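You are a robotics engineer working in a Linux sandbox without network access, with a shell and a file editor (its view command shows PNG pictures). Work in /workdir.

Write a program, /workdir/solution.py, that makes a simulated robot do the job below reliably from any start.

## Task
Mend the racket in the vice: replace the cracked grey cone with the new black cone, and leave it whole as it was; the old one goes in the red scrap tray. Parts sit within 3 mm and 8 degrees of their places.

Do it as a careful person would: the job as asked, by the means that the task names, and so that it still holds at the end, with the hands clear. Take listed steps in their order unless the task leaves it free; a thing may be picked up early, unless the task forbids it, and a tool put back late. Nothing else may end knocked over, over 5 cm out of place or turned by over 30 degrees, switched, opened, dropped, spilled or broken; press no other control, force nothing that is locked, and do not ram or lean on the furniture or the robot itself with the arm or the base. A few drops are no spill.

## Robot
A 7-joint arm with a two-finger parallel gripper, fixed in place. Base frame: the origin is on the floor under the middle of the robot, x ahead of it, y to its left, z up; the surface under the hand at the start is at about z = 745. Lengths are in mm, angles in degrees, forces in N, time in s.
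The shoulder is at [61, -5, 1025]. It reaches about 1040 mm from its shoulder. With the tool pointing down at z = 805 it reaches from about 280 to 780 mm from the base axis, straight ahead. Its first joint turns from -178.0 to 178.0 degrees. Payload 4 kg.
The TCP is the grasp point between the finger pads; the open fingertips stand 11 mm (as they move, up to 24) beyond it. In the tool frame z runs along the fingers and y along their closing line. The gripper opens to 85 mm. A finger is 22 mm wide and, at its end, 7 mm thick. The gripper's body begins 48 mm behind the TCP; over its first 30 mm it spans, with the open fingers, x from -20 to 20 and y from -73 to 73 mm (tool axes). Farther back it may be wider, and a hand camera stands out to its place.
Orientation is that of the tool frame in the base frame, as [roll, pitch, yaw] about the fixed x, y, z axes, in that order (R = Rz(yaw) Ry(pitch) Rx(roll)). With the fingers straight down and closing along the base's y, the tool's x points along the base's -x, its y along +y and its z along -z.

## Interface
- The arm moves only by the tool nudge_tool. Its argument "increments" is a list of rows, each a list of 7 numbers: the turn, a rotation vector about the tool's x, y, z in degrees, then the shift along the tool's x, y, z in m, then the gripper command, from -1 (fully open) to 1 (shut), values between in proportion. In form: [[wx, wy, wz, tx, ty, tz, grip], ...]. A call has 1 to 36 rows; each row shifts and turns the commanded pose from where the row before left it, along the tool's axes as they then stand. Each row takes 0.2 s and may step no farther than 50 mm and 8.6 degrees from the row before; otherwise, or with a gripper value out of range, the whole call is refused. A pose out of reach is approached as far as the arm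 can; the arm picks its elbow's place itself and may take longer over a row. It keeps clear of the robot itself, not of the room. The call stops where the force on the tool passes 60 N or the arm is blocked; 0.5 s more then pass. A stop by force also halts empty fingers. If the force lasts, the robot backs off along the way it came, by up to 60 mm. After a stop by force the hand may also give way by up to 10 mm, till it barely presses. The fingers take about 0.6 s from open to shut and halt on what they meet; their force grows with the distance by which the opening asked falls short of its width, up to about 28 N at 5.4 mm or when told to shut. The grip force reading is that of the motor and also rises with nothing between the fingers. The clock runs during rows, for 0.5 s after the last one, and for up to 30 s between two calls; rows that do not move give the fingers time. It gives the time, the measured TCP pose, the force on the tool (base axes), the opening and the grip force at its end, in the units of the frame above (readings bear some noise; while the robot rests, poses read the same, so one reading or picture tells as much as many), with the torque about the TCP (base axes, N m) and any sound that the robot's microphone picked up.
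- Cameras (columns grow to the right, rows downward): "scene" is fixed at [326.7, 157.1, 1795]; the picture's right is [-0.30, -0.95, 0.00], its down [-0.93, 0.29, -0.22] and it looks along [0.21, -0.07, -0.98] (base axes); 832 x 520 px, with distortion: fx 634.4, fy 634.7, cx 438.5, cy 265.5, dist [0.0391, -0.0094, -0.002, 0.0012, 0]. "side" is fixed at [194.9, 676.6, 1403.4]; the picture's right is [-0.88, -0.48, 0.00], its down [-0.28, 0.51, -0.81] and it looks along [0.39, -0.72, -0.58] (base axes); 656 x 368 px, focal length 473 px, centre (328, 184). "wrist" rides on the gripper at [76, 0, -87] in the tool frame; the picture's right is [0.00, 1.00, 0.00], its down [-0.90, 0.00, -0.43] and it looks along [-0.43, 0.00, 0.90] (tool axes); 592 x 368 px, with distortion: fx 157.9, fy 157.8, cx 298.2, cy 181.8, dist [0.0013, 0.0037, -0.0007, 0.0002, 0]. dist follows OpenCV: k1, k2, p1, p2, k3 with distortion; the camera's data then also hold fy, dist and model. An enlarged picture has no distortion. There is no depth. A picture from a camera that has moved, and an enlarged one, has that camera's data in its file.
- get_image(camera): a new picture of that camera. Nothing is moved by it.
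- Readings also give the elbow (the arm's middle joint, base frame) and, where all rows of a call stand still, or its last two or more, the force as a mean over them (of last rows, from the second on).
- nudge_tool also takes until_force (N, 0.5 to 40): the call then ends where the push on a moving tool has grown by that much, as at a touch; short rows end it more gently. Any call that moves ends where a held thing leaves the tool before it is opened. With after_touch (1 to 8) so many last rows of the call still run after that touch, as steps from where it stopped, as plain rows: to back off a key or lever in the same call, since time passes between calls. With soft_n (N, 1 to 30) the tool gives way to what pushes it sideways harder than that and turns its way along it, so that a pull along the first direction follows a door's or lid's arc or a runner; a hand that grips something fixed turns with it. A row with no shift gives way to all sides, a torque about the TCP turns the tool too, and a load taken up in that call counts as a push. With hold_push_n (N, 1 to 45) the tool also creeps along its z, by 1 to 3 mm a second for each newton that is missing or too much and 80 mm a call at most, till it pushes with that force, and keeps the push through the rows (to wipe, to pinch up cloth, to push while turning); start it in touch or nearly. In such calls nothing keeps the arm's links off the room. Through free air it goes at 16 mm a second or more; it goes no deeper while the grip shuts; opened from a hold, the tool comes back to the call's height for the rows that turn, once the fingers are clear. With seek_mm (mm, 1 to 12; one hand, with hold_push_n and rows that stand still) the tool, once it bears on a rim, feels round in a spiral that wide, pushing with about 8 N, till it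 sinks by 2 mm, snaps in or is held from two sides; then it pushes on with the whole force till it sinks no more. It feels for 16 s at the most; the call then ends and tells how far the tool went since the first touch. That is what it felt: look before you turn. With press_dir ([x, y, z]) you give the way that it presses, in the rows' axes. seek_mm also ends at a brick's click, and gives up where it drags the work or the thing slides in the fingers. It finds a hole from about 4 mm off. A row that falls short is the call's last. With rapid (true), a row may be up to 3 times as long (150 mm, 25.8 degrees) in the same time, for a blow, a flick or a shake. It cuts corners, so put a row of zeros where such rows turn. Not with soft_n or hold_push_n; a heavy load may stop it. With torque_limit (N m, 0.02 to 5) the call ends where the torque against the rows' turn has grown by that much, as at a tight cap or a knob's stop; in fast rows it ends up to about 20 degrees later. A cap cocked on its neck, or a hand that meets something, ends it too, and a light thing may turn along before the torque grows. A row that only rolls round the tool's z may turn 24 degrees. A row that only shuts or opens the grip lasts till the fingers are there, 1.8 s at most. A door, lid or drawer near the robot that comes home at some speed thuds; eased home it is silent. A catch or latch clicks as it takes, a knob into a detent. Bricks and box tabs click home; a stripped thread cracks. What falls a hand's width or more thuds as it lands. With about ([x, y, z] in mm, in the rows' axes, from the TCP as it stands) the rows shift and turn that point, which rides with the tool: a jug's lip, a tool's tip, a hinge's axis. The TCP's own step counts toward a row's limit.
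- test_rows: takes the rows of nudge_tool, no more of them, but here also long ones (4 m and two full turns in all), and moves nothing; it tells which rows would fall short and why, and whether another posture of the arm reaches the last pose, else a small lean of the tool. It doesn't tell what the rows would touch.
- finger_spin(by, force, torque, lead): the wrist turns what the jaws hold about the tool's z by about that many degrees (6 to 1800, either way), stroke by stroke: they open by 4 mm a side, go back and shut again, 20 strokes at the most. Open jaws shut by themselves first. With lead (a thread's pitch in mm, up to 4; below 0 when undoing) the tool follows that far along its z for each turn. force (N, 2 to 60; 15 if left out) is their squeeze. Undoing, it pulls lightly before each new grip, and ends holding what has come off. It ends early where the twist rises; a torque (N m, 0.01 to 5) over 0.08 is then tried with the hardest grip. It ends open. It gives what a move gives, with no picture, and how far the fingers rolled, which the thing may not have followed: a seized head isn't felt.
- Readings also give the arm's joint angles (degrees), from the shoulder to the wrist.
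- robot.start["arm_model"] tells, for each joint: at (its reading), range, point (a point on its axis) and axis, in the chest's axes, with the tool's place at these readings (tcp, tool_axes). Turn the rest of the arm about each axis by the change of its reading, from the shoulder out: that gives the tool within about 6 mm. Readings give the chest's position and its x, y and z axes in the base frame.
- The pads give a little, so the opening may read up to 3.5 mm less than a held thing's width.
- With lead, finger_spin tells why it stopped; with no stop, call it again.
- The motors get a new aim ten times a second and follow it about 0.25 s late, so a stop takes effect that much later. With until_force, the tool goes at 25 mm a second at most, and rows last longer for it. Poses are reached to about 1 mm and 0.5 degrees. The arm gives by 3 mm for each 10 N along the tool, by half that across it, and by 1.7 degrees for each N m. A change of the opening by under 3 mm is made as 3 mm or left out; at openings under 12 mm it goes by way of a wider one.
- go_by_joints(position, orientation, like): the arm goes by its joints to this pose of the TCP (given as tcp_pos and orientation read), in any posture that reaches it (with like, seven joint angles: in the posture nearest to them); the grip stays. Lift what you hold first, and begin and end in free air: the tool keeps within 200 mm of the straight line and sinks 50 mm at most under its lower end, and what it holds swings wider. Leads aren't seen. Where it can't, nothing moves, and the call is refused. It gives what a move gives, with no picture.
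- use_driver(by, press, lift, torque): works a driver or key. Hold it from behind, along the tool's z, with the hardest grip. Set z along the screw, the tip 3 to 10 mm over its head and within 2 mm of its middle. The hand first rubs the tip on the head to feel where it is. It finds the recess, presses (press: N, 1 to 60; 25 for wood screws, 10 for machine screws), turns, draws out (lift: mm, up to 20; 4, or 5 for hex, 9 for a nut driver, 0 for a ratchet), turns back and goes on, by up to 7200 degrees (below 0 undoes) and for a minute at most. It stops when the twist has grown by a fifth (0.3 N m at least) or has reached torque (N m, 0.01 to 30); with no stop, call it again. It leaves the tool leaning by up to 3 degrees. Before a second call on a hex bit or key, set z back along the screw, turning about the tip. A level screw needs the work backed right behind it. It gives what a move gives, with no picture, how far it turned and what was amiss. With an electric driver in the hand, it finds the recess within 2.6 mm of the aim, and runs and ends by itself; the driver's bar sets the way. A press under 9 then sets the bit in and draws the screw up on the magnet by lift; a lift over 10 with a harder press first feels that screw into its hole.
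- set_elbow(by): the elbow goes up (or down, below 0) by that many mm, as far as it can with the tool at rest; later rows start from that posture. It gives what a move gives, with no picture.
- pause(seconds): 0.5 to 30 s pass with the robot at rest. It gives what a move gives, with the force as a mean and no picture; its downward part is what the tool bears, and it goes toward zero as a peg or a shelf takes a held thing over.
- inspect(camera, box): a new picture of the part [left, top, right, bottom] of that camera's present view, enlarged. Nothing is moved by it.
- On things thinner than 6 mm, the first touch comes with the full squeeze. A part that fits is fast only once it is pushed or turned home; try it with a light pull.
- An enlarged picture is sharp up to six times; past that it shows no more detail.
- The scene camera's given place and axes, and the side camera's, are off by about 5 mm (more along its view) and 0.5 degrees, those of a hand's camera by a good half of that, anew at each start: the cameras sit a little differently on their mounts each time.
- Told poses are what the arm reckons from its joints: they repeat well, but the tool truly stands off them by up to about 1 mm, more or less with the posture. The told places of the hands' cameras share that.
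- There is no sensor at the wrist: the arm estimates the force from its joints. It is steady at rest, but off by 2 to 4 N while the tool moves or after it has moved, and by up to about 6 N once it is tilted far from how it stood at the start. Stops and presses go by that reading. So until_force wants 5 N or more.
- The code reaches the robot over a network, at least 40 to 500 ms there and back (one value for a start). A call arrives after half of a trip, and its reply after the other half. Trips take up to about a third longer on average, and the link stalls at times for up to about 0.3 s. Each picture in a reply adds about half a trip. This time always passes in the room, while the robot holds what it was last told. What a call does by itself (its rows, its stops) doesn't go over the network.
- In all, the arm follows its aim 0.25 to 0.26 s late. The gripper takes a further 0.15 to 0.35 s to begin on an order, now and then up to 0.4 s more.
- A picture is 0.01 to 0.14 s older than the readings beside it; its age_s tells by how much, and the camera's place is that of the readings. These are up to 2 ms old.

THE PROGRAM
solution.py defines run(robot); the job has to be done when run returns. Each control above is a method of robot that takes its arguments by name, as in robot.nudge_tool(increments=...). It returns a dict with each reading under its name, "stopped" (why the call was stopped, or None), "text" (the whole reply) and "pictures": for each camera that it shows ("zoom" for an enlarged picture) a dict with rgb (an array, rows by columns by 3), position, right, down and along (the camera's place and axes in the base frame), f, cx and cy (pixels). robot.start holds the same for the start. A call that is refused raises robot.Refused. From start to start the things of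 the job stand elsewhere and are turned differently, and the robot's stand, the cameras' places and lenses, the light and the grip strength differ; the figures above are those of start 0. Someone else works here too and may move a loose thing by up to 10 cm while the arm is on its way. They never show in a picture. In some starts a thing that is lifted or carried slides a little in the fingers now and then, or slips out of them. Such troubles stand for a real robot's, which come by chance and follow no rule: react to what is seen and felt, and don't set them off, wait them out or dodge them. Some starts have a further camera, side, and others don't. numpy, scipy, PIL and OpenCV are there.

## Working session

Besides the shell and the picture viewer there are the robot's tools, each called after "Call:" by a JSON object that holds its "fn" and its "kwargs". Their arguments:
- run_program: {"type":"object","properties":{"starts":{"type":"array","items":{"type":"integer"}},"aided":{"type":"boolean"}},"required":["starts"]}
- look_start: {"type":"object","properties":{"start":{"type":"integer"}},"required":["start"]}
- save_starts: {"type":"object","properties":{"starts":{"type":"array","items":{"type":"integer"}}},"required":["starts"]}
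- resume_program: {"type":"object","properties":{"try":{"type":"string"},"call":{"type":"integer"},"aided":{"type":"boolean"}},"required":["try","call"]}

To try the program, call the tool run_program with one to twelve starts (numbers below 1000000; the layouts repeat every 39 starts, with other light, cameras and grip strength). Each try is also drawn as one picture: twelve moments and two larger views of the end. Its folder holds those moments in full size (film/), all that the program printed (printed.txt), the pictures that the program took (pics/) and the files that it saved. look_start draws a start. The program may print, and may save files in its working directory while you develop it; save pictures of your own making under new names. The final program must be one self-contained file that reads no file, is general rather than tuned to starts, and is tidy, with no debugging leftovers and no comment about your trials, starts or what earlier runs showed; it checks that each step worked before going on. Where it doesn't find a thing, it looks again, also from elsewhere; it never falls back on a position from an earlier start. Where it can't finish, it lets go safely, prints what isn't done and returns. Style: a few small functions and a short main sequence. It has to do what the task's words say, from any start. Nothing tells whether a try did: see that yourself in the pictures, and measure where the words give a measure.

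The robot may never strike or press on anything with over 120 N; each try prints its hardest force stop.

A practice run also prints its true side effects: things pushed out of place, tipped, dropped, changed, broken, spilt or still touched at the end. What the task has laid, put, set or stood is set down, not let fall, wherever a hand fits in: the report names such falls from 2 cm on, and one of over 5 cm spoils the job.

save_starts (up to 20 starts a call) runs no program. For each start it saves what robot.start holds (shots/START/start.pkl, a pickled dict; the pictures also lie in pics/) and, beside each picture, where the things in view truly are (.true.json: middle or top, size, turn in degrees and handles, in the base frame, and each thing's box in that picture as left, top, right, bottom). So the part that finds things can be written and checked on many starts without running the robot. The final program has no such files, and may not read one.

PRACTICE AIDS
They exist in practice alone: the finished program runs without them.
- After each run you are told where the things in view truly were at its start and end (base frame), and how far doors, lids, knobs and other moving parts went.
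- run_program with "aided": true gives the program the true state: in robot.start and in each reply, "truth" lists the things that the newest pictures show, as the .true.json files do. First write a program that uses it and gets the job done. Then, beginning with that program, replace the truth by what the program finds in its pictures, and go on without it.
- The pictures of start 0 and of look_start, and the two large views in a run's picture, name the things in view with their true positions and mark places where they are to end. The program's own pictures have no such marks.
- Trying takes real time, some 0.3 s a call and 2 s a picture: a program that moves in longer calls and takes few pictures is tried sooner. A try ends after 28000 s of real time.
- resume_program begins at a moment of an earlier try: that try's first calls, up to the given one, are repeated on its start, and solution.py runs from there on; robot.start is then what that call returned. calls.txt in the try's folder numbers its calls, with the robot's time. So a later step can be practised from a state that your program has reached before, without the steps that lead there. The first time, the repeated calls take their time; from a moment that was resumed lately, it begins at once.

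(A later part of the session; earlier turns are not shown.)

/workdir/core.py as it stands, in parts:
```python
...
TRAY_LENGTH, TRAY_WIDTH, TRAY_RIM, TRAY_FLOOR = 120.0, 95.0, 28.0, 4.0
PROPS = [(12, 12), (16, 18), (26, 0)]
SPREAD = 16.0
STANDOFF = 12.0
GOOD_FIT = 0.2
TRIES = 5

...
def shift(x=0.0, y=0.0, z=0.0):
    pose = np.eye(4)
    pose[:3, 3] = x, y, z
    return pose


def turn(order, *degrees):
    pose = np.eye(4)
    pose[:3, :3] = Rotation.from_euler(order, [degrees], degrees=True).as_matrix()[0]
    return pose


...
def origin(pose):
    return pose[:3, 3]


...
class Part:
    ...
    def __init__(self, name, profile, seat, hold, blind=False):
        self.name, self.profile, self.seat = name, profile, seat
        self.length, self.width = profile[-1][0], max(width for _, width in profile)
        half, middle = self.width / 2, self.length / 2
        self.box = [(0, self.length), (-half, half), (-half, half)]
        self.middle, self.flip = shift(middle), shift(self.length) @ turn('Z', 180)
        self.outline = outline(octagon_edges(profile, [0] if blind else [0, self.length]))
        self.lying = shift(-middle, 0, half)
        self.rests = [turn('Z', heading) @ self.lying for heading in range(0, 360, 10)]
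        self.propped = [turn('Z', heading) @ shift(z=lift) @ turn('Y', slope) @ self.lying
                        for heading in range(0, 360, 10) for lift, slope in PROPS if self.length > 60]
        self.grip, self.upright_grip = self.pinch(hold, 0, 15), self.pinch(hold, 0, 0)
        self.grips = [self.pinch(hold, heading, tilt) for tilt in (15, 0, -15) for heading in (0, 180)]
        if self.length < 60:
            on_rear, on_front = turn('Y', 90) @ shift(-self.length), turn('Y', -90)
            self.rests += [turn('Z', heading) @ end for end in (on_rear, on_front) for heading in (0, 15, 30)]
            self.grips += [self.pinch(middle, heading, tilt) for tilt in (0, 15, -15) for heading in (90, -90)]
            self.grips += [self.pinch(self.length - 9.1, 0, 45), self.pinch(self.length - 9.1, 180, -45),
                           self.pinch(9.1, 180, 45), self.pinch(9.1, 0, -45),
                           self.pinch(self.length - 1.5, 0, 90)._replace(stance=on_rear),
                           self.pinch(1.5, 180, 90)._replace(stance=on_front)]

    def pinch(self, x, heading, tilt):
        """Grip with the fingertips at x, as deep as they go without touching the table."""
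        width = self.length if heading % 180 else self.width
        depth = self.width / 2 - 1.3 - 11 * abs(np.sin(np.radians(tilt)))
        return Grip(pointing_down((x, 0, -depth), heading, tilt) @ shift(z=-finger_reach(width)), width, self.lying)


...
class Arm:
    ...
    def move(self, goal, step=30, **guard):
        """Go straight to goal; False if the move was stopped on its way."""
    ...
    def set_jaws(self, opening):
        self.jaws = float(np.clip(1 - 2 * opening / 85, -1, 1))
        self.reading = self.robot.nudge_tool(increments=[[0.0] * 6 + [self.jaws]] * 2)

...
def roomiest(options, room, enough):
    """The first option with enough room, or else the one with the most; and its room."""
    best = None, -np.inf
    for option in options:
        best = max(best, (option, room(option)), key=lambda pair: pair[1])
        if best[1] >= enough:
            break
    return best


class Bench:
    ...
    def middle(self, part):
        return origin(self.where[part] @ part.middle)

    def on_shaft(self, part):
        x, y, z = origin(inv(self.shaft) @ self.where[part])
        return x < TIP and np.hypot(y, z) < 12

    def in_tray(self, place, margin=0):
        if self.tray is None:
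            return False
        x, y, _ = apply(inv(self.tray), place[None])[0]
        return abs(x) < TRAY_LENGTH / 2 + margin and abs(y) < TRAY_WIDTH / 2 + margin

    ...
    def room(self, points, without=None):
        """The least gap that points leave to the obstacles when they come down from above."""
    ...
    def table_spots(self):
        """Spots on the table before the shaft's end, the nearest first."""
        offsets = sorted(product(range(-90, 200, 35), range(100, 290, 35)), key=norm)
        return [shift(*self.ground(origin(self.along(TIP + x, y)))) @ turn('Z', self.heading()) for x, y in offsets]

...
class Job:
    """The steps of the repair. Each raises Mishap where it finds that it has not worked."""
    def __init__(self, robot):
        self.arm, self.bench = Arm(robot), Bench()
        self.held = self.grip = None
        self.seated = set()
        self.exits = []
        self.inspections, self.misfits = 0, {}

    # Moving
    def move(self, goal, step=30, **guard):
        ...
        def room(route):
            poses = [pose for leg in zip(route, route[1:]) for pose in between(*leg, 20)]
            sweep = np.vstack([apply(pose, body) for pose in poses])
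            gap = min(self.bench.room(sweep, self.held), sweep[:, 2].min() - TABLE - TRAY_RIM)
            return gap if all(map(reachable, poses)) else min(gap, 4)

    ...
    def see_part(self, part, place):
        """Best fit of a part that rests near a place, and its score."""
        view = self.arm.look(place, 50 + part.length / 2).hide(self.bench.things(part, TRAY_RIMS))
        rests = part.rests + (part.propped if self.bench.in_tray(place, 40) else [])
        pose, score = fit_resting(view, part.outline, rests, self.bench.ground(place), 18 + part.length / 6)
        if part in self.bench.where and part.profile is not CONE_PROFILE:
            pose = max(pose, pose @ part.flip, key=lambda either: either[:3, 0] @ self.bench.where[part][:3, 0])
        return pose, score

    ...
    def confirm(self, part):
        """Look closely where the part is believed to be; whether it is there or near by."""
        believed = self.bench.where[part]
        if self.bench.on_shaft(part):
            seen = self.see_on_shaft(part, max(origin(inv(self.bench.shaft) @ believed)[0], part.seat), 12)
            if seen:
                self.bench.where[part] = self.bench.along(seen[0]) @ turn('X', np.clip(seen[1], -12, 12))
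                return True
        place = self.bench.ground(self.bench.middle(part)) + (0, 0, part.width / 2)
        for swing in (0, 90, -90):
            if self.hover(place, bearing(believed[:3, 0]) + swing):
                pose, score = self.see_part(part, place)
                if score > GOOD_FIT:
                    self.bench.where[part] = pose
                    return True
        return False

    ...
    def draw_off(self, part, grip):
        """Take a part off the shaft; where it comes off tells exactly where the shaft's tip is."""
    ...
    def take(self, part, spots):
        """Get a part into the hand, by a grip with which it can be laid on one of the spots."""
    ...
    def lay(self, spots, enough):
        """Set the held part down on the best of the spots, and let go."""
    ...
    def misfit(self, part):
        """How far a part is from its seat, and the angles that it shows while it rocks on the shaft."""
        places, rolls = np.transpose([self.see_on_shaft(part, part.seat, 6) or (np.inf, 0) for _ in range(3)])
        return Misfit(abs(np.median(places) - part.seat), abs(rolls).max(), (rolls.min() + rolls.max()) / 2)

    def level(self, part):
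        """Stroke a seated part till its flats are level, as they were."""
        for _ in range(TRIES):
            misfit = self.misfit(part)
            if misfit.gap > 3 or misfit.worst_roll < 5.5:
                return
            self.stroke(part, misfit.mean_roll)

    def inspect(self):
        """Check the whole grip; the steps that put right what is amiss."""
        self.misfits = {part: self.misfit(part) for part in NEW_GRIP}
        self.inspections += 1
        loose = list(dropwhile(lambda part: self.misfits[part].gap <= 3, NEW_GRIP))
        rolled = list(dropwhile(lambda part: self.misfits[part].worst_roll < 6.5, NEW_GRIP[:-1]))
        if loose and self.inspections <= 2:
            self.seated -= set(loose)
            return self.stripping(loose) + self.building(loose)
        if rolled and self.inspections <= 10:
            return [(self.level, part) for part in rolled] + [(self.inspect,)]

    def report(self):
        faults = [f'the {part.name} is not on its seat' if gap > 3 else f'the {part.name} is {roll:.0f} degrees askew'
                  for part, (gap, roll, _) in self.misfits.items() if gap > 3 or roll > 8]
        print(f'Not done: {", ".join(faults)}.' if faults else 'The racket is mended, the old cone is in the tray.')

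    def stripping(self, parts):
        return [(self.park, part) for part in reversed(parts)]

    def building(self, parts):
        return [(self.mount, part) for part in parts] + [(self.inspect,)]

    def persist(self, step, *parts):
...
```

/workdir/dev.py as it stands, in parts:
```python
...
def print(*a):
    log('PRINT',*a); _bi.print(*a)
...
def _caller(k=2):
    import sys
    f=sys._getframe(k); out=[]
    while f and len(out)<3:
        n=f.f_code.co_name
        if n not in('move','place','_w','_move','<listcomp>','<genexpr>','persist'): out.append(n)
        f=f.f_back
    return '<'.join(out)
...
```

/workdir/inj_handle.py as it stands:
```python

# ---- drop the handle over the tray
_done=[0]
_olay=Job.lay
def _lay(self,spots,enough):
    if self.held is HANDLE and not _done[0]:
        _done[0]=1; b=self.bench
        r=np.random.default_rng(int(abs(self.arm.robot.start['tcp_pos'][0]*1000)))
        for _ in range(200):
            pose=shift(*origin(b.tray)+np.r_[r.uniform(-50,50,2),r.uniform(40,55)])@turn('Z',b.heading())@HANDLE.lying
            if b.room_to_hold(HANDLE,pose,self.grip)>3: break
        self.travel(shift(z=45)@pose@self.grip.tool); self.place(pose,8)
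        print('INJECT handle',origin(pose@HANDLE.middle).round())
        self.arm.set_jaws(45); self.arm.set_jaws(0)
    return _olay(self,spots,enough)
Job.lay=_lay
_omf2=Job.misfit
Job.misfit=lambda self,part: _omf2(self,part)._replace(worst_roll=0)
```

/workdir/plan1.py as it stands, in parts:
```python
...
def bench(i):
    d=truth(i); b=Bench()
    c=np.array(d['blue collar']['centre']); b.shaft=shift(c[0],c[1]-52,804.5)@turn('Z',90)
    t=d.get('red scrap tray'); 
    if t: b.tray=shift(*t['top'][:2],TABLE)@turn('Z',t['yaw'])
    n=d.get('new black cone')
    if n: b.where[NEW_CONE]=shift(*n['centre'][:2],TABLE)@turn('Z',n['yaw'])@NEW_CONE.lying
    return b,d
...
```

```bash
cd /workdir && python3 - <<'EOF'
s=open('core.py').read()
s=s.replace('''        if self.bench.on_shaft(part):
            self.draw_off(part, part.grip)
            self.lay(self.bench.table_spots(), 25)
''','''        if self.bench.on_shaft(part) or self.bench.in_tray(self.bench.middle(part), 15):
            self.take(part, self.bench.table_spots())
            self.lay(self.bench.table_spots(), 25)
''')
open('core.py','w').write(s)
s=open('inj_handle.py').read()
s=s.replace("self.arm.set_jaws(45); self.arm.set_jaws(0)","self.arm.set_jaws(45); self.arm.move(shift(z=25)@self.arm.aim); self.arm.set_jaws(0)")
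open('inj_handle.py','w').write(s)
EOF
cat core.py dev.py inj_handle.py > solution.py
```

```text
(no output)
```

Call:
{"fn": "run_program", "kwargs": {"starts": [1014,1021,1026,1033,1025,1012]}}

```text
start 1014: the program ran to its end; ended at 362 s after 230 calls; force stops 0; side effects: none; picture: runs/055_start1014/film.png
truly, at the start (base frame, mm): new black cone middle [478.0, 45.0, 758.0], turned 100.0 degrees; blue collar middle [646.0, 162.0, 804.0], turned -90.0 degrees; orange racket handle middle [646.0, 234.0, 804.0], turned 90.0 degrees; balance ring middle [646.0, 304.0, 804.0], turned -90.0 degrees; white butt cap middle [646.0, 321.0, 805.0], turned -90.0 degrees; cracked grey cone middle [646.0, 133.0, 804.0], turned -90.0 degrees; red scrap tray top [499.0, 171.0, 749.0], turned 34.0 degrees; red scrap tray middle [499.0, 171.0, 759.0], turned 34.0 degrees
truly, at the end (base frame, mm): new black cone middle [646.0, 132.0, 804.0], turned 0.0 degrees; blue collar middle [646.0, 162.0, 805.0], turned -23.0 degrees; orange racket handle middle [646.0, 234.0, 804.0], turned 0.0 degrees; balance ring middle [646.0, 304.0, 804.0], turned 180.0 degrees; white butt cap middle [646.0, 321.0, 805.0], turned -1.0 degrees; cracked grey cone middle [498.0, 171.0, 763.0], turned 128.0 degrees; red scrap tray top [498.0, 171.0, 749.0], turned 34.0 degrees; red scrap tray middle [498.0, 171.0, 759.0], turned 34.0 degrees; handle leaflet middle [870.0, 118.0, 878.0], turned -87.0 degrees
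INJECT handle [498. 141. 798.]
park: the handle slipped out of the fingers
The racket is mended, the old cone is in the tray.

start 1021: the program ran to its end; ended at 387 s after 213 calls; force stops 0; side effects: none; picture: runs/055_start1021/film.png
truly, at the start (base frame, mm): new black cone middle [553.0, 25.0, 758.0], turned 65.0 degrees; blue collar middle [646.0, 162.0, 804.0], turned -90.0 degrees; orange racket handle middle [646.0, 235.0, 804.0], turned 90.0 degrees; balance ring middle [646.0, 305.0, 804.0], turned -90.0 degrees; white butt cap middle [646.0, 321.0, 805.0], turned -90.0 degrees; cracked grey cone middle [646.0, 133.0, 804.0], turned -90.0 degrees; red scrap tray top [549.0, 151.0, 749.0], turned 68.0 degrees; red scrap tray middle [549.0, 151.0, 759.0], turned 68.0 degrees
truly, at the end (base frame, mm): new black cone middle [646.0, 133.0, 804.0], turned -179.0 degrees; blue collar middle [646.0, 162.0, 804.0], turned -180.0 degrees; orange racket handle middle [650.0, 141.0, 758.0], turned -13.0 degrees; balance ring middle [512.0, 339.0, 757.0], turned 1.0 degrees; white butt cap middle [546.0, 408.0, 760.0], turned -90.0 degrees; cracked grey cone middle [548.0, 149.0, 761.0], turned 162.0 degrees; red scrap tray top [548.0, 152.0, 749.0], turned 68.0 degrees; red scrap tray middle [548.0, 152.0, 759.0], turned 68.0 degrees; handle leaflet middle [892.0, 175.0, 878.0], turned -100.0 degrees
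INJECT handle [586. 146. 802.]
park: the handle slipped out of the fingers
park: the hand met something on its way down
park: the hand met something on its way down
mount: the handle lies where the hand cannot take it
mount: the handle lies where the hand cannot take it
mount: the handle lies where the hand cannot take it
mount: the handle lies where the hand cannot take it
mount: the handle lies where the hand cannot take it
Stopped: the handle lies where the hand cannot take it. Not done: mount handle, mount balance ring, mount butt cap, inspect

start 1026: the program ran to its end; ended at 429 s after 287 calls; force stops 0; side effects: none; picture: runs/055_start1026/film.png
truly, at the start (base frame, mm): new black cone middle [391.0, -107.0, 758.0], turned 95.0 degrees; blue collar middle [596.0, 62.0, 804.0], turned -90.0 degrees; orange racket handle middle [596.0, 134.0, 804.0], turned 90.0 degrees; balance ring middle [596.0, 204.0, 804.0], turned -90.0 degrees; white butt cap middle [596.0, 221.0, 805.0], turned -90.0 degrees; cracked grey cone middle [596.0, 33.0, 804.0], turned -90.0 degrees; red scrap tray top [412.0, 31.0, 749.0], turned -3.0 degrees; red scrap tray middle [412.0, 31.0, 759.0], turned -3.0 degrees
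truly, at the end (base frame, mm): new black cone middle [596.0, 33.0, 804.0], turned 0.0 degrees; blue collar middle [596.0, 62.0, 804.0], turned -180.0 degrees; orange racket handle middle [596.0, 134.0, 804.0], turned 180.0 degrees; balance ring middle [596.0, 204.0, 804.0], turned 180.0 degrees; white butt cap middle [596.0, 221.0, 805.0], turned -179.0 degrees; cracked grey cone middle [413.0, 29.0, 761.0], turned 90.0 degrees; red scrap tray top [412.0, 31.0, 749.0], turned -3.0 degrees; handle leaflet middle [860.0, 234.0, 878.0], turned -86.0 degrees; red scrap tray middle [412.0, 31.0, 759.0], turned -3.0 degrees
INJECT handle [429.   1. 800.]
park: the handle slipped out of the fingers
park: the hand met something on its way down
The racket is mended, the old cone is in the tray.

start 1033: the program ran to its end; ended at 437 s after 227 calls; force stops 0; side effects: none; picture: runs/055_start1033/film.png
truly, at the start (base frame, mm): new black cone middle [444.0, 46.0, 758.0], turned 60.0 degrees; blue collar middle [696.0, 162.0, 804.0], turned -90.0 degrees; orange racket handle middle [696.0, 235.0, 804.0], turned 90.0 degrees; balance ring middle [696.0, 305.0, 804.0], turned -90.0 degrees; white butt cap middle [696.0, 321.0, 805.0], turned -90.0 degrees; cracked grey cone middle [696.0, 133.0, 804.0], turned -90.0 degrees; red scrap tray top [583.0, 165.0, 749.0], turned -176.0 degrees; red scrap tray middle [583.0, 165.0, 759.0], turned -176.0 degrees
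truly, at the end (base frame, mm): new black cone middle [696.0, 133.0, 804.0], turned 0.0 degrees; blue collar middle [696.0, 162.0, 804.0], turned -180.0 degrees; orange racket handle middle [696.0, 234.0, 804.0], turned -180.0 degrees; balance ring middle [696.0, 304.0, 804.0], turned -180.0 degrees; white butt cap middle [696.0, 321.0, 805.0], turned 0.0 degrees; cracked grey cone middle [585.0, 163.0, 761.0], turned 90.0 degrees; red scrap tray top [583.0, 165.0, 749.0], turned -176.0 degrees; red scrap tray middle [583.0, 165.0, 759.0], turned -176.0 degrees; handle leaflet middle [915.0, 145.0, 878.0], turned -97.0 degrees
INJECT handle [561. 138. 799.]
park: the handle slipped out of the fingers
The racket is mended, the old cone is in the tray.

start 1025: the program ran to its end; ended at 243 s after 138 calls; force stops 0; side effects: none; picture: runs/055_start1025/film.png
truly, at the start (base frame, mm): new black cone middle [546.0, -43.0, 758.0], turned 57.0 degrees; blue collar middle [696.0, 12.0, 804.0], turned -90.0 degrees; orange racket handle middle [696.0, 85.0, 804.0], turned 90.0 degrees; balance ring middle [696.0, 155.0, 804.0], turned -90.0 degrees; white butt cap middle [696.0, 171.0, 805.0], turned -90.0 degrees; cracked grey cone middle [696.0, -17.0, 804.0], turned -90.0 degrees; red scrap tray top [678.0, 133.0, 749.0], turned 68.0 degrees; red scrap tray middle [678.0, 133.0, 759.0], turned 68.0 degrees
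truly, at the end (base frame, mm): new black cone middle [546.0, -43.0, 758.0], turned 57.0 degrees; blue collar middle [696.0, 12.0, 804.0], turned -180.0 degrees; orange racket handle middle [687.0, 110.0, 774.0], turned -177.0 degrees; balance ring middle [596.0, 294.0, 757.0], turned 63.0 degrees; white butt cap middle [561.0, 224.0, 760.0], turned -90.0 degrees; cracked grey cone middle [696.0, -17.0, 804.0], turned -90.0 degrees; red scrap tray top [685.0, 120.0, 749.0], turned 74.0 degrees; red scrap tray middle [685.0, 120.0, 759.0], turned 74.0 degrees; handle leaflet middle [873.0, 125.0, 878.0], turned -87.0 degrees
INJECT handle [654. 120. 806.]
park: the handle slipped out of the fingers
park: the hand met something on its way down
park: the hand met something on its way down
park: the arm could not go where it should
park: the hand met something on its way down
Stopped: the hand met something on its way down. Not done: park handle, park collar, scrap cracked cone, mount new cone, mount collar, mount handle, mount balance ring, mount butt cap, inspect

start 1012: the program ran to its end; ended at 407 s after 241 calls; force stops 0; side effects: none; picture: runs/055_start1012/film.png
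truly, at the start (base frame, mm): new black cone middle [545.0, -95.0, 758.0], turned 62.0 degrees; blue collar middle [696.0, 112.0, 804.0], turned -90.0 degrees; orange racket handle middle [696.0, 185.0, 804.0], turned 90.0 degrees; balance ring middle [696.0, 255.0, 804.0], turned -90.0 degrees; white butt cap middle [696.0, 271.0, 805.0], turned -90.0 degrees; cracked grey cone middle [696.0, 83.0, 804.0], turned -90.0 degrees; red scrap tray top [687.0, 337.0, 749.0], turned -83.0 degrees
truly, at the end (base frame, mm): new black cone middle [696.0, 83.0, 804.0], turned 0.0 degrees; blue collar middle [696.0, 112.0, 804.0], turned 0.0 degrees; orange racket handle middle [696.0, 184.0, 804.0], turned -180.0 degrees; balance ring middle [696.0, 254.0, 804.0], turned -180.0 degrees; white butt cap middle [696.0, 271.0, 805.0], turned -1.0 degrees; cracked grey cone middle [687.0, 343.0, 763.0], turned 35.0 degrees; red scrap tray top [687.0, 337.0, 749.0], turned -83.0 degrees; red scrap tray middle [687.0, 337.0, 759.0], turned -83.0 degrees; handle leaflet middle [874.0, 248.0, 878.0], turned -87.0 degrees
INJECT handle [651. 377. 812.]
park: the handle slipped out of the fingers
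The racket is mended, the old cone is in the tray.
```

```bash
cd /workdir && cat > inj_move.py <<'EOF'

# ---- wrong beliefs, as after a moved thing
_r=[None]; _seen=set()
def _off(self):
    if _r[0] is None: _r[0]=np.random.default_rng(int(abs(self.arm.robot.start['tcp_pos'][0]*1000))+3)
    a=_r[0].uniform(0,6.28); d=_r[0].uniform(15,100); return shift(d*np.cos(a),d*np.sin(a))
_oloc=Job.locate
def _loc(self,part):
    o=_off(self); u=_r[0].random(); fresh='mount' in _caller() and part not in _seen and 'make_handy' not in _caller()
    if fresh: _seen.add(part)
    if fresh and u<0.45:
        print('INJECT before',part.name,origin(o).round()); self.bench.where[part]=o@self.bench.where[part]
    _oloc(self,part)
    if fresh and u>0.6:
        print('INJECT after',part.name,origin(o).round()); self.bench.where[part]=o@self.bench.where[part]
Job.locate=_loc
_osc=Job.scrap
def scrap(self,part):
    if 'tray' not in _seen:
        _seen.add('tray'); o=_off(self); print('INJECT tray',origin(o).round()); self.bench.tray=o@self.bench.tray
    return _osc(self,part)
Job.scrap=scrap
_omf2=Job.misfit
Job.misfit=lambda self,part: _omf2(self,part)._replace(worst_roll=0)
EOF
cat core.py dev.py inj_move.py > solution.py
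```

```text
(no output)
```

Call:
{"fn": "run_program", "kwargs": {"starts": [1038,1039,1040,1041,1042,1043]}}

```text
start 1038: the program ran to its end; ended at 464 s after 305 calls; force stops 0; side effects: none; picture: runs/056_start1038/film.png
truly, at the start (base frame, mm): new black cone middle [494.0, 110.0, 758.0], turned 121.0 degrees; blue collar middle [646.0, 162.0, 804.0], turned -90.0 degrees; orange racket handle middle [646.0, 234.0, 804.0], turned 90.0 degrees; balance ring middle [646.0, 304.0, 804.0], turned -90.0 degrees; white butt cap middle [646.0, 321.0, 805.0], turned -90.0 degrees; cracked grey cone middle [646.0, 133.0, 804.0], turned -90.0 degrees; red scrap tray top [712.0, 156.0, 749.0], turned -77.0 degrees
truly, at the end (base frame, mm): new black cone middle [646.0, 132.0, 804.0], turned 1.0 degrees; blue collar middle [646.0, 162.0, 804.0], turned 180.0 degrees; orange racket handle middle [646.0, 234.0, 804.0], turned 180.0 degrees; balance ring middle [646.0, 304.0, 804.0], turned -180.0 degrees; white butt cap middle [646.0, 321.0, 805.0], turned -179.0 degrees; cracked grey cone middle [707.0, 146.0, 763.0], turned 9.0 degrees; red scrap tray top [712.0, 156.0, 749.0], turned -77.0 degrees; red scrap tray middle [712.0, 156.0, 759.0], turned -77.0 degrees; handle leaflet middle [909.0, 160.0, 878.0], turned -87.0 degrees
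INJECT tray [25. -6.  0.]
INJECT before new cone [-52.   1.   0.]
INJECT before collar [58. 59.  0.]
INJECT after handle [-70. -37.   0.]
mount: the fingers missed the handle
INJECT after balance ring [ 18. -32.   0.]
mount: the fingers missed the balance ring
INJECT before butt cap [21. 14.  0.]
The racket is mended, the old cone is in the tray.

start 1039: the program ran to its end; ended at 616 s after 324 calls; force stops 0; side effects: none; picture: runs/056_start1039/film.png
truly, at the start (base frame, mm): new black cone middle [418.0, -38.0, 758.0], turned 61.0 degrees; blue collar middle [646.0, 12.0, 804.0], turned -90.0 degrees; orange racket handle middle [646.0, 84.0, 804.0], turned 90.0 degrees; balance ring middle [646.0, 154.0, 804.0], turned -90.0 degrees; white butt cap middle [646.0, 171.0, 805.0], turned -90.0 degrees; cracked grey cone middle [646.0, -17.0, 804.0], turned -90.0 degrees; red scrap tray top [664.0, 220.0, 749.0], turned 11.0 degrees
truly, at the end (base frame, mm): new black cone middle [646.0, -18.0, 804.0], turned -1.0 degrees; blue collar middle [646.0, 12.0, 804.0], turned 0.0 degrees; orange racket handle middle [646.0, 84.0, 804.0], turned 180.0 degrees; balance ring middle [646.0, 154.0, 804.0], turned -180.0 degrees; white butt cap middle [646.0, 171.0, 805.0], turned 0.0 degrees; cracked grey cone middle [652.0, 218.0, 761.0], turned -53.0 degrees; red scrap tray top [664.0, 220.0, 749.0], turned 10.0 degrees; red scrap tray middle [664.0, 220.0, 759.0], turned 10.0 degrees; handle leaflet middle [892.0, 119.0, 878.0], turned -88.0 degrees
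INJECT tray [ 14. -58.   0.]
INJECT after new cone [-70. -11.   0.]
mount: the fingers missed the new cone
INJECT after collar [39. 14.  0.]
mount: the fingers missed the collar
INJECT before handle [-36. -33.   0.]
INJECT after balance ring [-77.   3.   0.]
mount: the fingers missed the balance ring
INJECT after butt cap [-21.  65.   0.]
mount: the fingers missed the butt cap
The racket is mended, the old cone is in the tray.

start 1040: the program ran to its end; ended at 502 s after 330 calls; force stops 0; side effects: none; picture: runs/056_start1040/film.png
truly, at the start (base frame, mm): new black cone middle [421.0, -37.0, 758.0], turned 59.0 degrees; blue collar middle [596.0, 162.0, 804.0], turned -90.0 degrees; orange racket handle middle [596.0, 235.0, 804.0], turned 90.0 degrees; balance ring middle [596.0, 305.0, 804.0], turned -90.0 degrees; white butt cap middle [596.0, 321.0, 805.0], turned -90.0 degrees; cracked grey cone middle [596.0, 133.0, 804.0], turned -90.0 degrees; red scrap tray top [495.0, 227.0, 749.0], turned -27.0 degrees
truly, at the end (base frame, mm): new black cone middle [596.0, 133.0, 805.0], turned -1.0 degrees; blue collar middle [596.0, 162.0, 804.0], turned -180.0 degrees; orange racket handle middle [596.0, 234.0, 804.0], turned -180.0 degrees; balance ring middle [596.0, 304.0, 804.0], turned -180.0 degrees; white butt cap middle [596.0, 321.0, 805.0], turned -1.0 degrees; cracked grey cone middle [496.0, 227.0, 763.0], turned 68.0 degrees; red scrap tray top [495.0, 227.0, 749.0], turned -27.0 degrees; red scrap tray middle [495.0, 227.0, 759.0], turned -27.0 degrees; handle leaflet middle [763.0, 219.0, 878.0], turned -82.0 degrees
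INJECT tray [43. 52.  0.]
INJECT after new cone [ 58. -34.   0.]
mount: the fingers missed the new cone
INJECT before collar [48. 48.  0.]
INJECT before handle [-62. -61.   0.]
INJECT after balance ring [36. 29.  0.]
mount: the fingers missed the balance ring
INJECT after butt cap [-15.  84.   0.]
mount: the fingers missed the butt cap
The racket is mended, the old cone is in the tray.

start 1041: the program ran to its end; ended at 551 s after 291 calls; force stops 0; side effects: none; picture: runs/056_start1041/film.png
truly, at the start (base frame, mm): new black cone middle [375.0, -22.0, 758.0], turned 59.0 degrees; blue collar middle [596.0, 162.0, 804.0], turned -90.0 degrees; orange racket handle middle [596.0, 235.0, 804.0], turned 90.0 degrees; balance ring middle [596.0, 305.0, 804.0], turned -90.0 degrees; white butt cap middle [596.0, 321.0, 805.0], turned -90.0 degrees; cracked grey cone middle [596.0, 133.0, 804.0], turned -90.0 degrees; red scrap tray top [689.0, 301.0, 749.0], turned -23.0 degrees
truly, at the end (base frame, mm): new black cone middle [596.0, 133.0, 805.0], turned -2.0 degrees; blue collar middle [596.0, 162.0, 804.0], turned -180.0 degrees; orange racket handle middle [596.0, 234.0, 804.0], turned -180.0 degrees; balance ring middle [596.0, 304.0, 804.0], turned -180.0 degrees; white butt cap middle [596.0, 321.0, 805.0], turned 0.0 degrees; cracked grey cone middle [690.0, 301.0, 761.0], turned 54.0 degrees; red scrap tray top [689.0, 301.0, 749.0], turned -23.0 degrees; red scrap tray middle [689.0, 301.0, 759.0], turned -23.0 degrees; handle leaflet middle [880.0, 210.0, 878.0], turned -90.0 degrees
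INJECT tray [-29.  53.   0.]
INJECT before new cone [37. 53.  0.]
INJECT before collar [-67.  35.   0.]
INJECT before handle [45. -9.  0.]
INJECT before balance ring [22. 21.  0.]
The racket is mended, the old cone is in the tray.

start 1042: the program ran to its end; ended at 403 s after 252 calls; force stops 0; side effects: none; picture: runs/056_start1042/film.png
truly, at the start (base frame, mm): new black cone middle [398.0, -100.0, 758.0], turned 78.0 degrees; blue collar middle [596.0, 12.0, 804.0], turned -90.0 degrees; orange racket handle middle [596.0, 85.0, 804.0], turned 90.0 degrees; balance ring middle [596.0, 155.0, 804.0], turned -90.0 degrees; white butt cap middle [596.0, 171.0, 805.0], turned -90.0 degrees; cracked grey cone middle [596.0, -17.0, 804.0], turned -90.0 degrees; red scrap tray top [487.0, 44.0, 749.0], turned -162.0 degrees
truly, at the end (base frame, mm): new black cone middle [596.0, -17.0, 805.0], turned -1.0 degrees; blue collar middle [596.0, 12.0, 804.0], turned -180.0 degrees; orange racket handle middle [596.0, 84.0, 804.0], turned 180.0 degrees; balance ring middle [596.0, 154.0, 804.0], turned -180.0 degrees; white butt cap middle [596.0, 171.0, 805.0], turned -177.0 degrees; cracked grey cone middle [487.0, 43.0, 761.0], turned 108.0 degrees; red scrap tray top [487.0, 44.0, 749.0], turned -162.0 degrees; red scrap tray middle [487.0, 44.0, 759.0], turned -162.0 degrees; handle leaflet middle [794.0, -41.0, 878.0], turned -94.0 degrees
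INJECT tray [ 29. -75.   0.]
INJECT after new cone [-63. -60.   0.]
mount: the fingers missed the new cone
INJECT before collar [-12.  69.   0.]
INJECT before handle [49. 29.  0.]
INJECT after balance ring [-13.  -9.   0.]
mount: the balance ring would not go home
INJECT after butt cap [-21.  -7.   0.]
mount: the hand met something on its way down
The racket is mended, the old cone is in the tray.

start 1043: the program ran to its end; ended at 446 s after 296 calls; force stops 0; side effects: none; picture: runs/056_start1043/film.png
truly, at the start (base frame, mm): new black cone middle [383.0, -84.0, 758.0], turned 77.0 degrees; blue collar middle [596.0, 12.0, 804.0], turned -90.0 degrees; orange racket handle middle [596.0, 85.0, 804.0], turned 90.0 degrees; balance ring middle [596.0, 155.0, 804.0], turned -90.0 degrees; white butt cap middle [596.0, 171.0, 805.0], turned -90.0 degrees; cracked grey cone middle [596.0, -17.0, 804.0], turned -90.0 degrees; red scrap tray top [674.0, 30.0, 749.0], turned 62.0 degrees; red scrap tray middle [674.0, 30.0, 759.0], turned 62.0 degrees
truly, at the end (base frame, mm): new black cone middle [596.0, -17.0, 804.0], turned 0.0 degrees; blue collar middle [596.0, 12.0, 804.0], turned 0.0 degrees; orange racket handle middle [596.0, 84.0, 804.0], turned 0.0 degrees; balance ring middle [596.0, 154.0, 804.0], turned 0.0 degrees; white butt cap middle [596.0, 171.0, 805.0], turned -1.0 degrees; cracked grey cone middle [673.0, 29.0, 763.0], turned 149.0 degrees; red scrap tray top [674.0, 30.0, 749.0], turned 62.0 degrees; red scrap tray middle [674.0, 30.0, 759.0], turned 62.0 degrees; handle leaflet middle [871.0, 26.0, 878.0], turned -93.0 degrees
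INJECT tray [-82. -38.   0.]
INJECT before new cone [76. -9.  0.]
INJECT before collar [22. -4.  0.]
INJECT before handle [-93.   3.   0.]
INJECT after balance ring [ 13. -27.   0.]
mount: the fingers missed the balance ring
INJECT after butt cap [-93.   8.   0.]
mount: the fingers missed the butt cap
The racket is mended, the old cone is in the tray.
```

```bash
cd /workdir && python3 - <<'EOF'
s=open('core.py').read()
s=s.replace('''        best = max(best, (option, room(option)), key=lambda pair: pair[1])
        if best[1] >= enough:
            break
''','''        gap = room(option)
        if best[0] is None or gap > best[1]:
            best = option, gap
        if gap >= enough:
            break
''')
s=s.replace("        self.inspections, self.misfits = 0, {}\n","        self.misfits = {}\n        self.rebuilds_left, self.levellings_left = 2, 10\n")
s=s.replace("        self.inspections += 1\n","")
s=s.replace('''        if loose and self.inspections <= 2:
''','''        if loose and self.rebuilds_left:
            self.rebuilds_left -= 1
''')
s=s.replace('''        if rolled and self.inspections <= 10:
''','''        if rolled and self.levellings_left:
            self.levellings_left -= 1
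''')
a=s.index("    def report(self):"); b=s.index("    def stripping(self")
s=s[:a]+'''    def report(self):
        for part, (gap, roll, _) in self.misfits.items():
            if gap > MAX_GAP:
                print(f'Not done: the {part.name} is not on its seat.')
            elif roll > MAX_ROLL:
                print(f'Not done: the {part.name} is turned by {roll:.0f} degrees.')
        gap, roll, _ = np.max(list(self.misfits.values()), axis=0)
        if gap <= MAX_GAP and roll <= MAX_ROLL:
            print(f'Done: the parts sit within {gap:.1f} mm and {roll:.1f} degrees, the old cone is in the tray.')

'''+s[b:]
s=s.replace("if misfit.gap > 3 or misfit.worst_roll < 5.5:","if misfit.gap > MAX_GAP or misfit.worst_roll < MAX_ROLL - 2.5:")
s=s.replace("self.misfits[part].gap <= 3,","self.misfits[part].gap <= MAX_GAP,").replace("worst_roll < 6.5,","worst_roll < MAX_ROLL - 1.5,")
s=s.replace("GOOD_FIT = 0.2\n","MAX_GAP, MAX_ROLL = 3.0, 8.0\nGOOD_FIT = 0.2\n")
s=s.replace("PROPS = [(12, 12), (16, 18), (26, 0)]\n","")
s=s.replace('''        self.propped = [turn('Z', heading) @ shift(z=lift) @ turn('Y', slope) @ self.lying
                        for heading in range(0, 360, 10) for lift, slope in PROPS if self.length > 60]
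''','''        self.rests_on_rim = []
''')
s=s.replace('''                           self.pinch(1.5, 180, 90)._replace(stance=on_front)]
''','''                           self.pinch(1.5, 180, 90)._replace(stance=on_front)]
        else:
            self.rests_on_rim = [turn('Z', heading) @ shift(z=lift) @ turn('Y', slope) @ self.lying
                                 for heading in range(0, 360, 10) for lift, slope in ((12, 12), (16, 18), (26, 0))]
''')
s=s.replace("part.propped","part.rests_on_rim")
open('core.py','w').write(s)
import ast,re,collections
t=ast.parse(s)
names=collections.Counter(re.findall(r'[A-Za-z_]\w*',s))
defs=set()
for n in ast.walk(t):
    if isinstance(n,(ast.FunctionDef,ast.ClassDef)): defs.add(n.name)
    if isinstance(n,ast.Name) and isinstance(n.ctx,ast.Store): defs.add(n.id)
    if isinstance(n,ast.Attribute) and isinstance(n.ctx,ast.Store): defs.add(n.attr)
    if isinstance(n,ast.alias): defs.add(n.asname or n.name)
print([d for d in defs if names[d]<2], max(map(len,s.split('\n'))), len(s.split('\n')))
EOF
sed -n '/    # Steps/,$p' core.py; cp core.py core_v7.py; cp core.py solution.py
```

```text
[] 119 1059
    # Steps

    def park(self, part):
        self.locate(part)
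        if self.bench.on_shaft(part) or self.bench.in_tray(self.bench.middle(part), 15):
            self.take(part, self.bench.table_spots())
            self.lay(self.bench.table_spots(), 25)
            self.locate(part)

    def scrap(self, part):
        self.locate(part)
        if self.bench.on_shaft(part) or not self.bench.in_tray(self.bench.middle(part)):
            self.take(part, self.bench.tray_spots())
            self.check_tray()
            self.lay(self.bench.tray_spots(), 12)
            self.check_tray()
            self.locate(part)
        if not self.bench.in_tray(self.bench.middle(part)):
            raise Mishap(f'the {part.name} is not in the tray')

    def mount(self, part):
        self.locate(part)
        if self.bench.on_shaft(part):
            self.pick(part, self.bench.where[part], part.grip)
            line = self.bench.shaft
        else:
            self.pick(part, self.make_handy(part), part.grip)
            line = self.enter()
        (self.snap_home if part is CAP else self.slide_home)(line)
        self.release()
        self.bench.where[part] = self.bench.along(part.seat)
        self.seated.add(part)

    def misfit(self, part):
        """How far a part is from its seat, and the angles that it shows while it rocks on the shaft."""
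        places, rolls = np.transpose([self.see_on_shaft(part, part.seat, 6) or (np.inf, 0) for _ in range(3)])
        return Misfit(abs(np.median(places) - part.seat), abs(rolls).max(), (rolls.min() + rolls.max()) / 2)

    def level(self, part):
        """Stroke a seated part till its flats are level, as they were."""
        for _ in range(TRIES):
            misfit = self.misfit(part)
            if misfit.gap > MAX_GAP or misfit.worst_roll < MAX_ROLL - 2.5:
                return
            self.stroke(part, misfit.mean_roll)

    def inspect(self):
        """Check the whole grip; the steps that put right what is amiss."""
        self.misfits = {part: self.misfit(part) for part in NEW_GRIP}
        loose = list(dropwhile(lambda part: self.misfits[part].gap <= MAX_GAP, NEW_GRIP))
        rolled = list(dropwhile(lambda part: self.misfits[part].worst_roll < MAX_ROLL - 1.5, NEW_GRIP[:-1]))
        if loose and self.rebuilds_left:
            self.rebuilds_left -= 1
            self.seated -= set(loose)
            return self.stripping(loose) + self.building(loose)
        if rolled and self.levellings_left:
            self.levellings_left -= 1
            return [(self.level, part) for part in rolled] + [(self.inspect,)]

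    def report(self):
        for part, (gap, roll, _) in self.misfits.items():
            if gap > MAX_GAP:
                print(f'Not done: the {part.name} is not on its seat.')
            elif roll > MAX_ROLL:
                print(f'Not done: the {part.name} is turned by {roll:.0f} degrees.')
        gap, roll, _ = np.max(list(self.misfits.values()), axis=0)
        if gap <= MAX_GAP and roll <= MAX_ROLL:
            print(f'Done: the parts sit within {gap:.1f} mm and {roll:.1f} degrees, the old cone is in the tray.')

    def stripping(self, parts):
        return [(self.park, part) for part in reversed(parts)]

    def building(self, parts):
        return [(self.mount, part) for part in parts] + [(self.inspect,)]

    def persist(self, step, *parts):
        """Do a step, and do it again from a fresh look where it goes wrong; any steps that it calls for."""
        for tries_left in reversed(range(TRIES)):
            try:
                return step(*parts) or []
            except (Mishap, self.arm.robot.Refused) as mishap:
                print(f'{step.__name__}: {mishap}')
                self.let_go()
                if not tries_left:
                    raise


def run(robot):
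    job = Job(robot)
    steps = [(job.find_racket,), (job.find_tray,), (job.locate, NEW_CONE)]
    steps += job.stripping(GRIP_PARTS) + [(job.scrap, OLD_CONE)] + job.building(NEW_GRIP)
    try:
        while steps:
            steps[:1] = job.persist(*steps[0])
        job.report()
    except (Mishap, robot.Refused) as reason:
        print(f'Stopped: {reason}. Not done:',
              ', '.join(' '.join([step.__name__] + [part.name for part in parts]) for step, *parts in steps))
```

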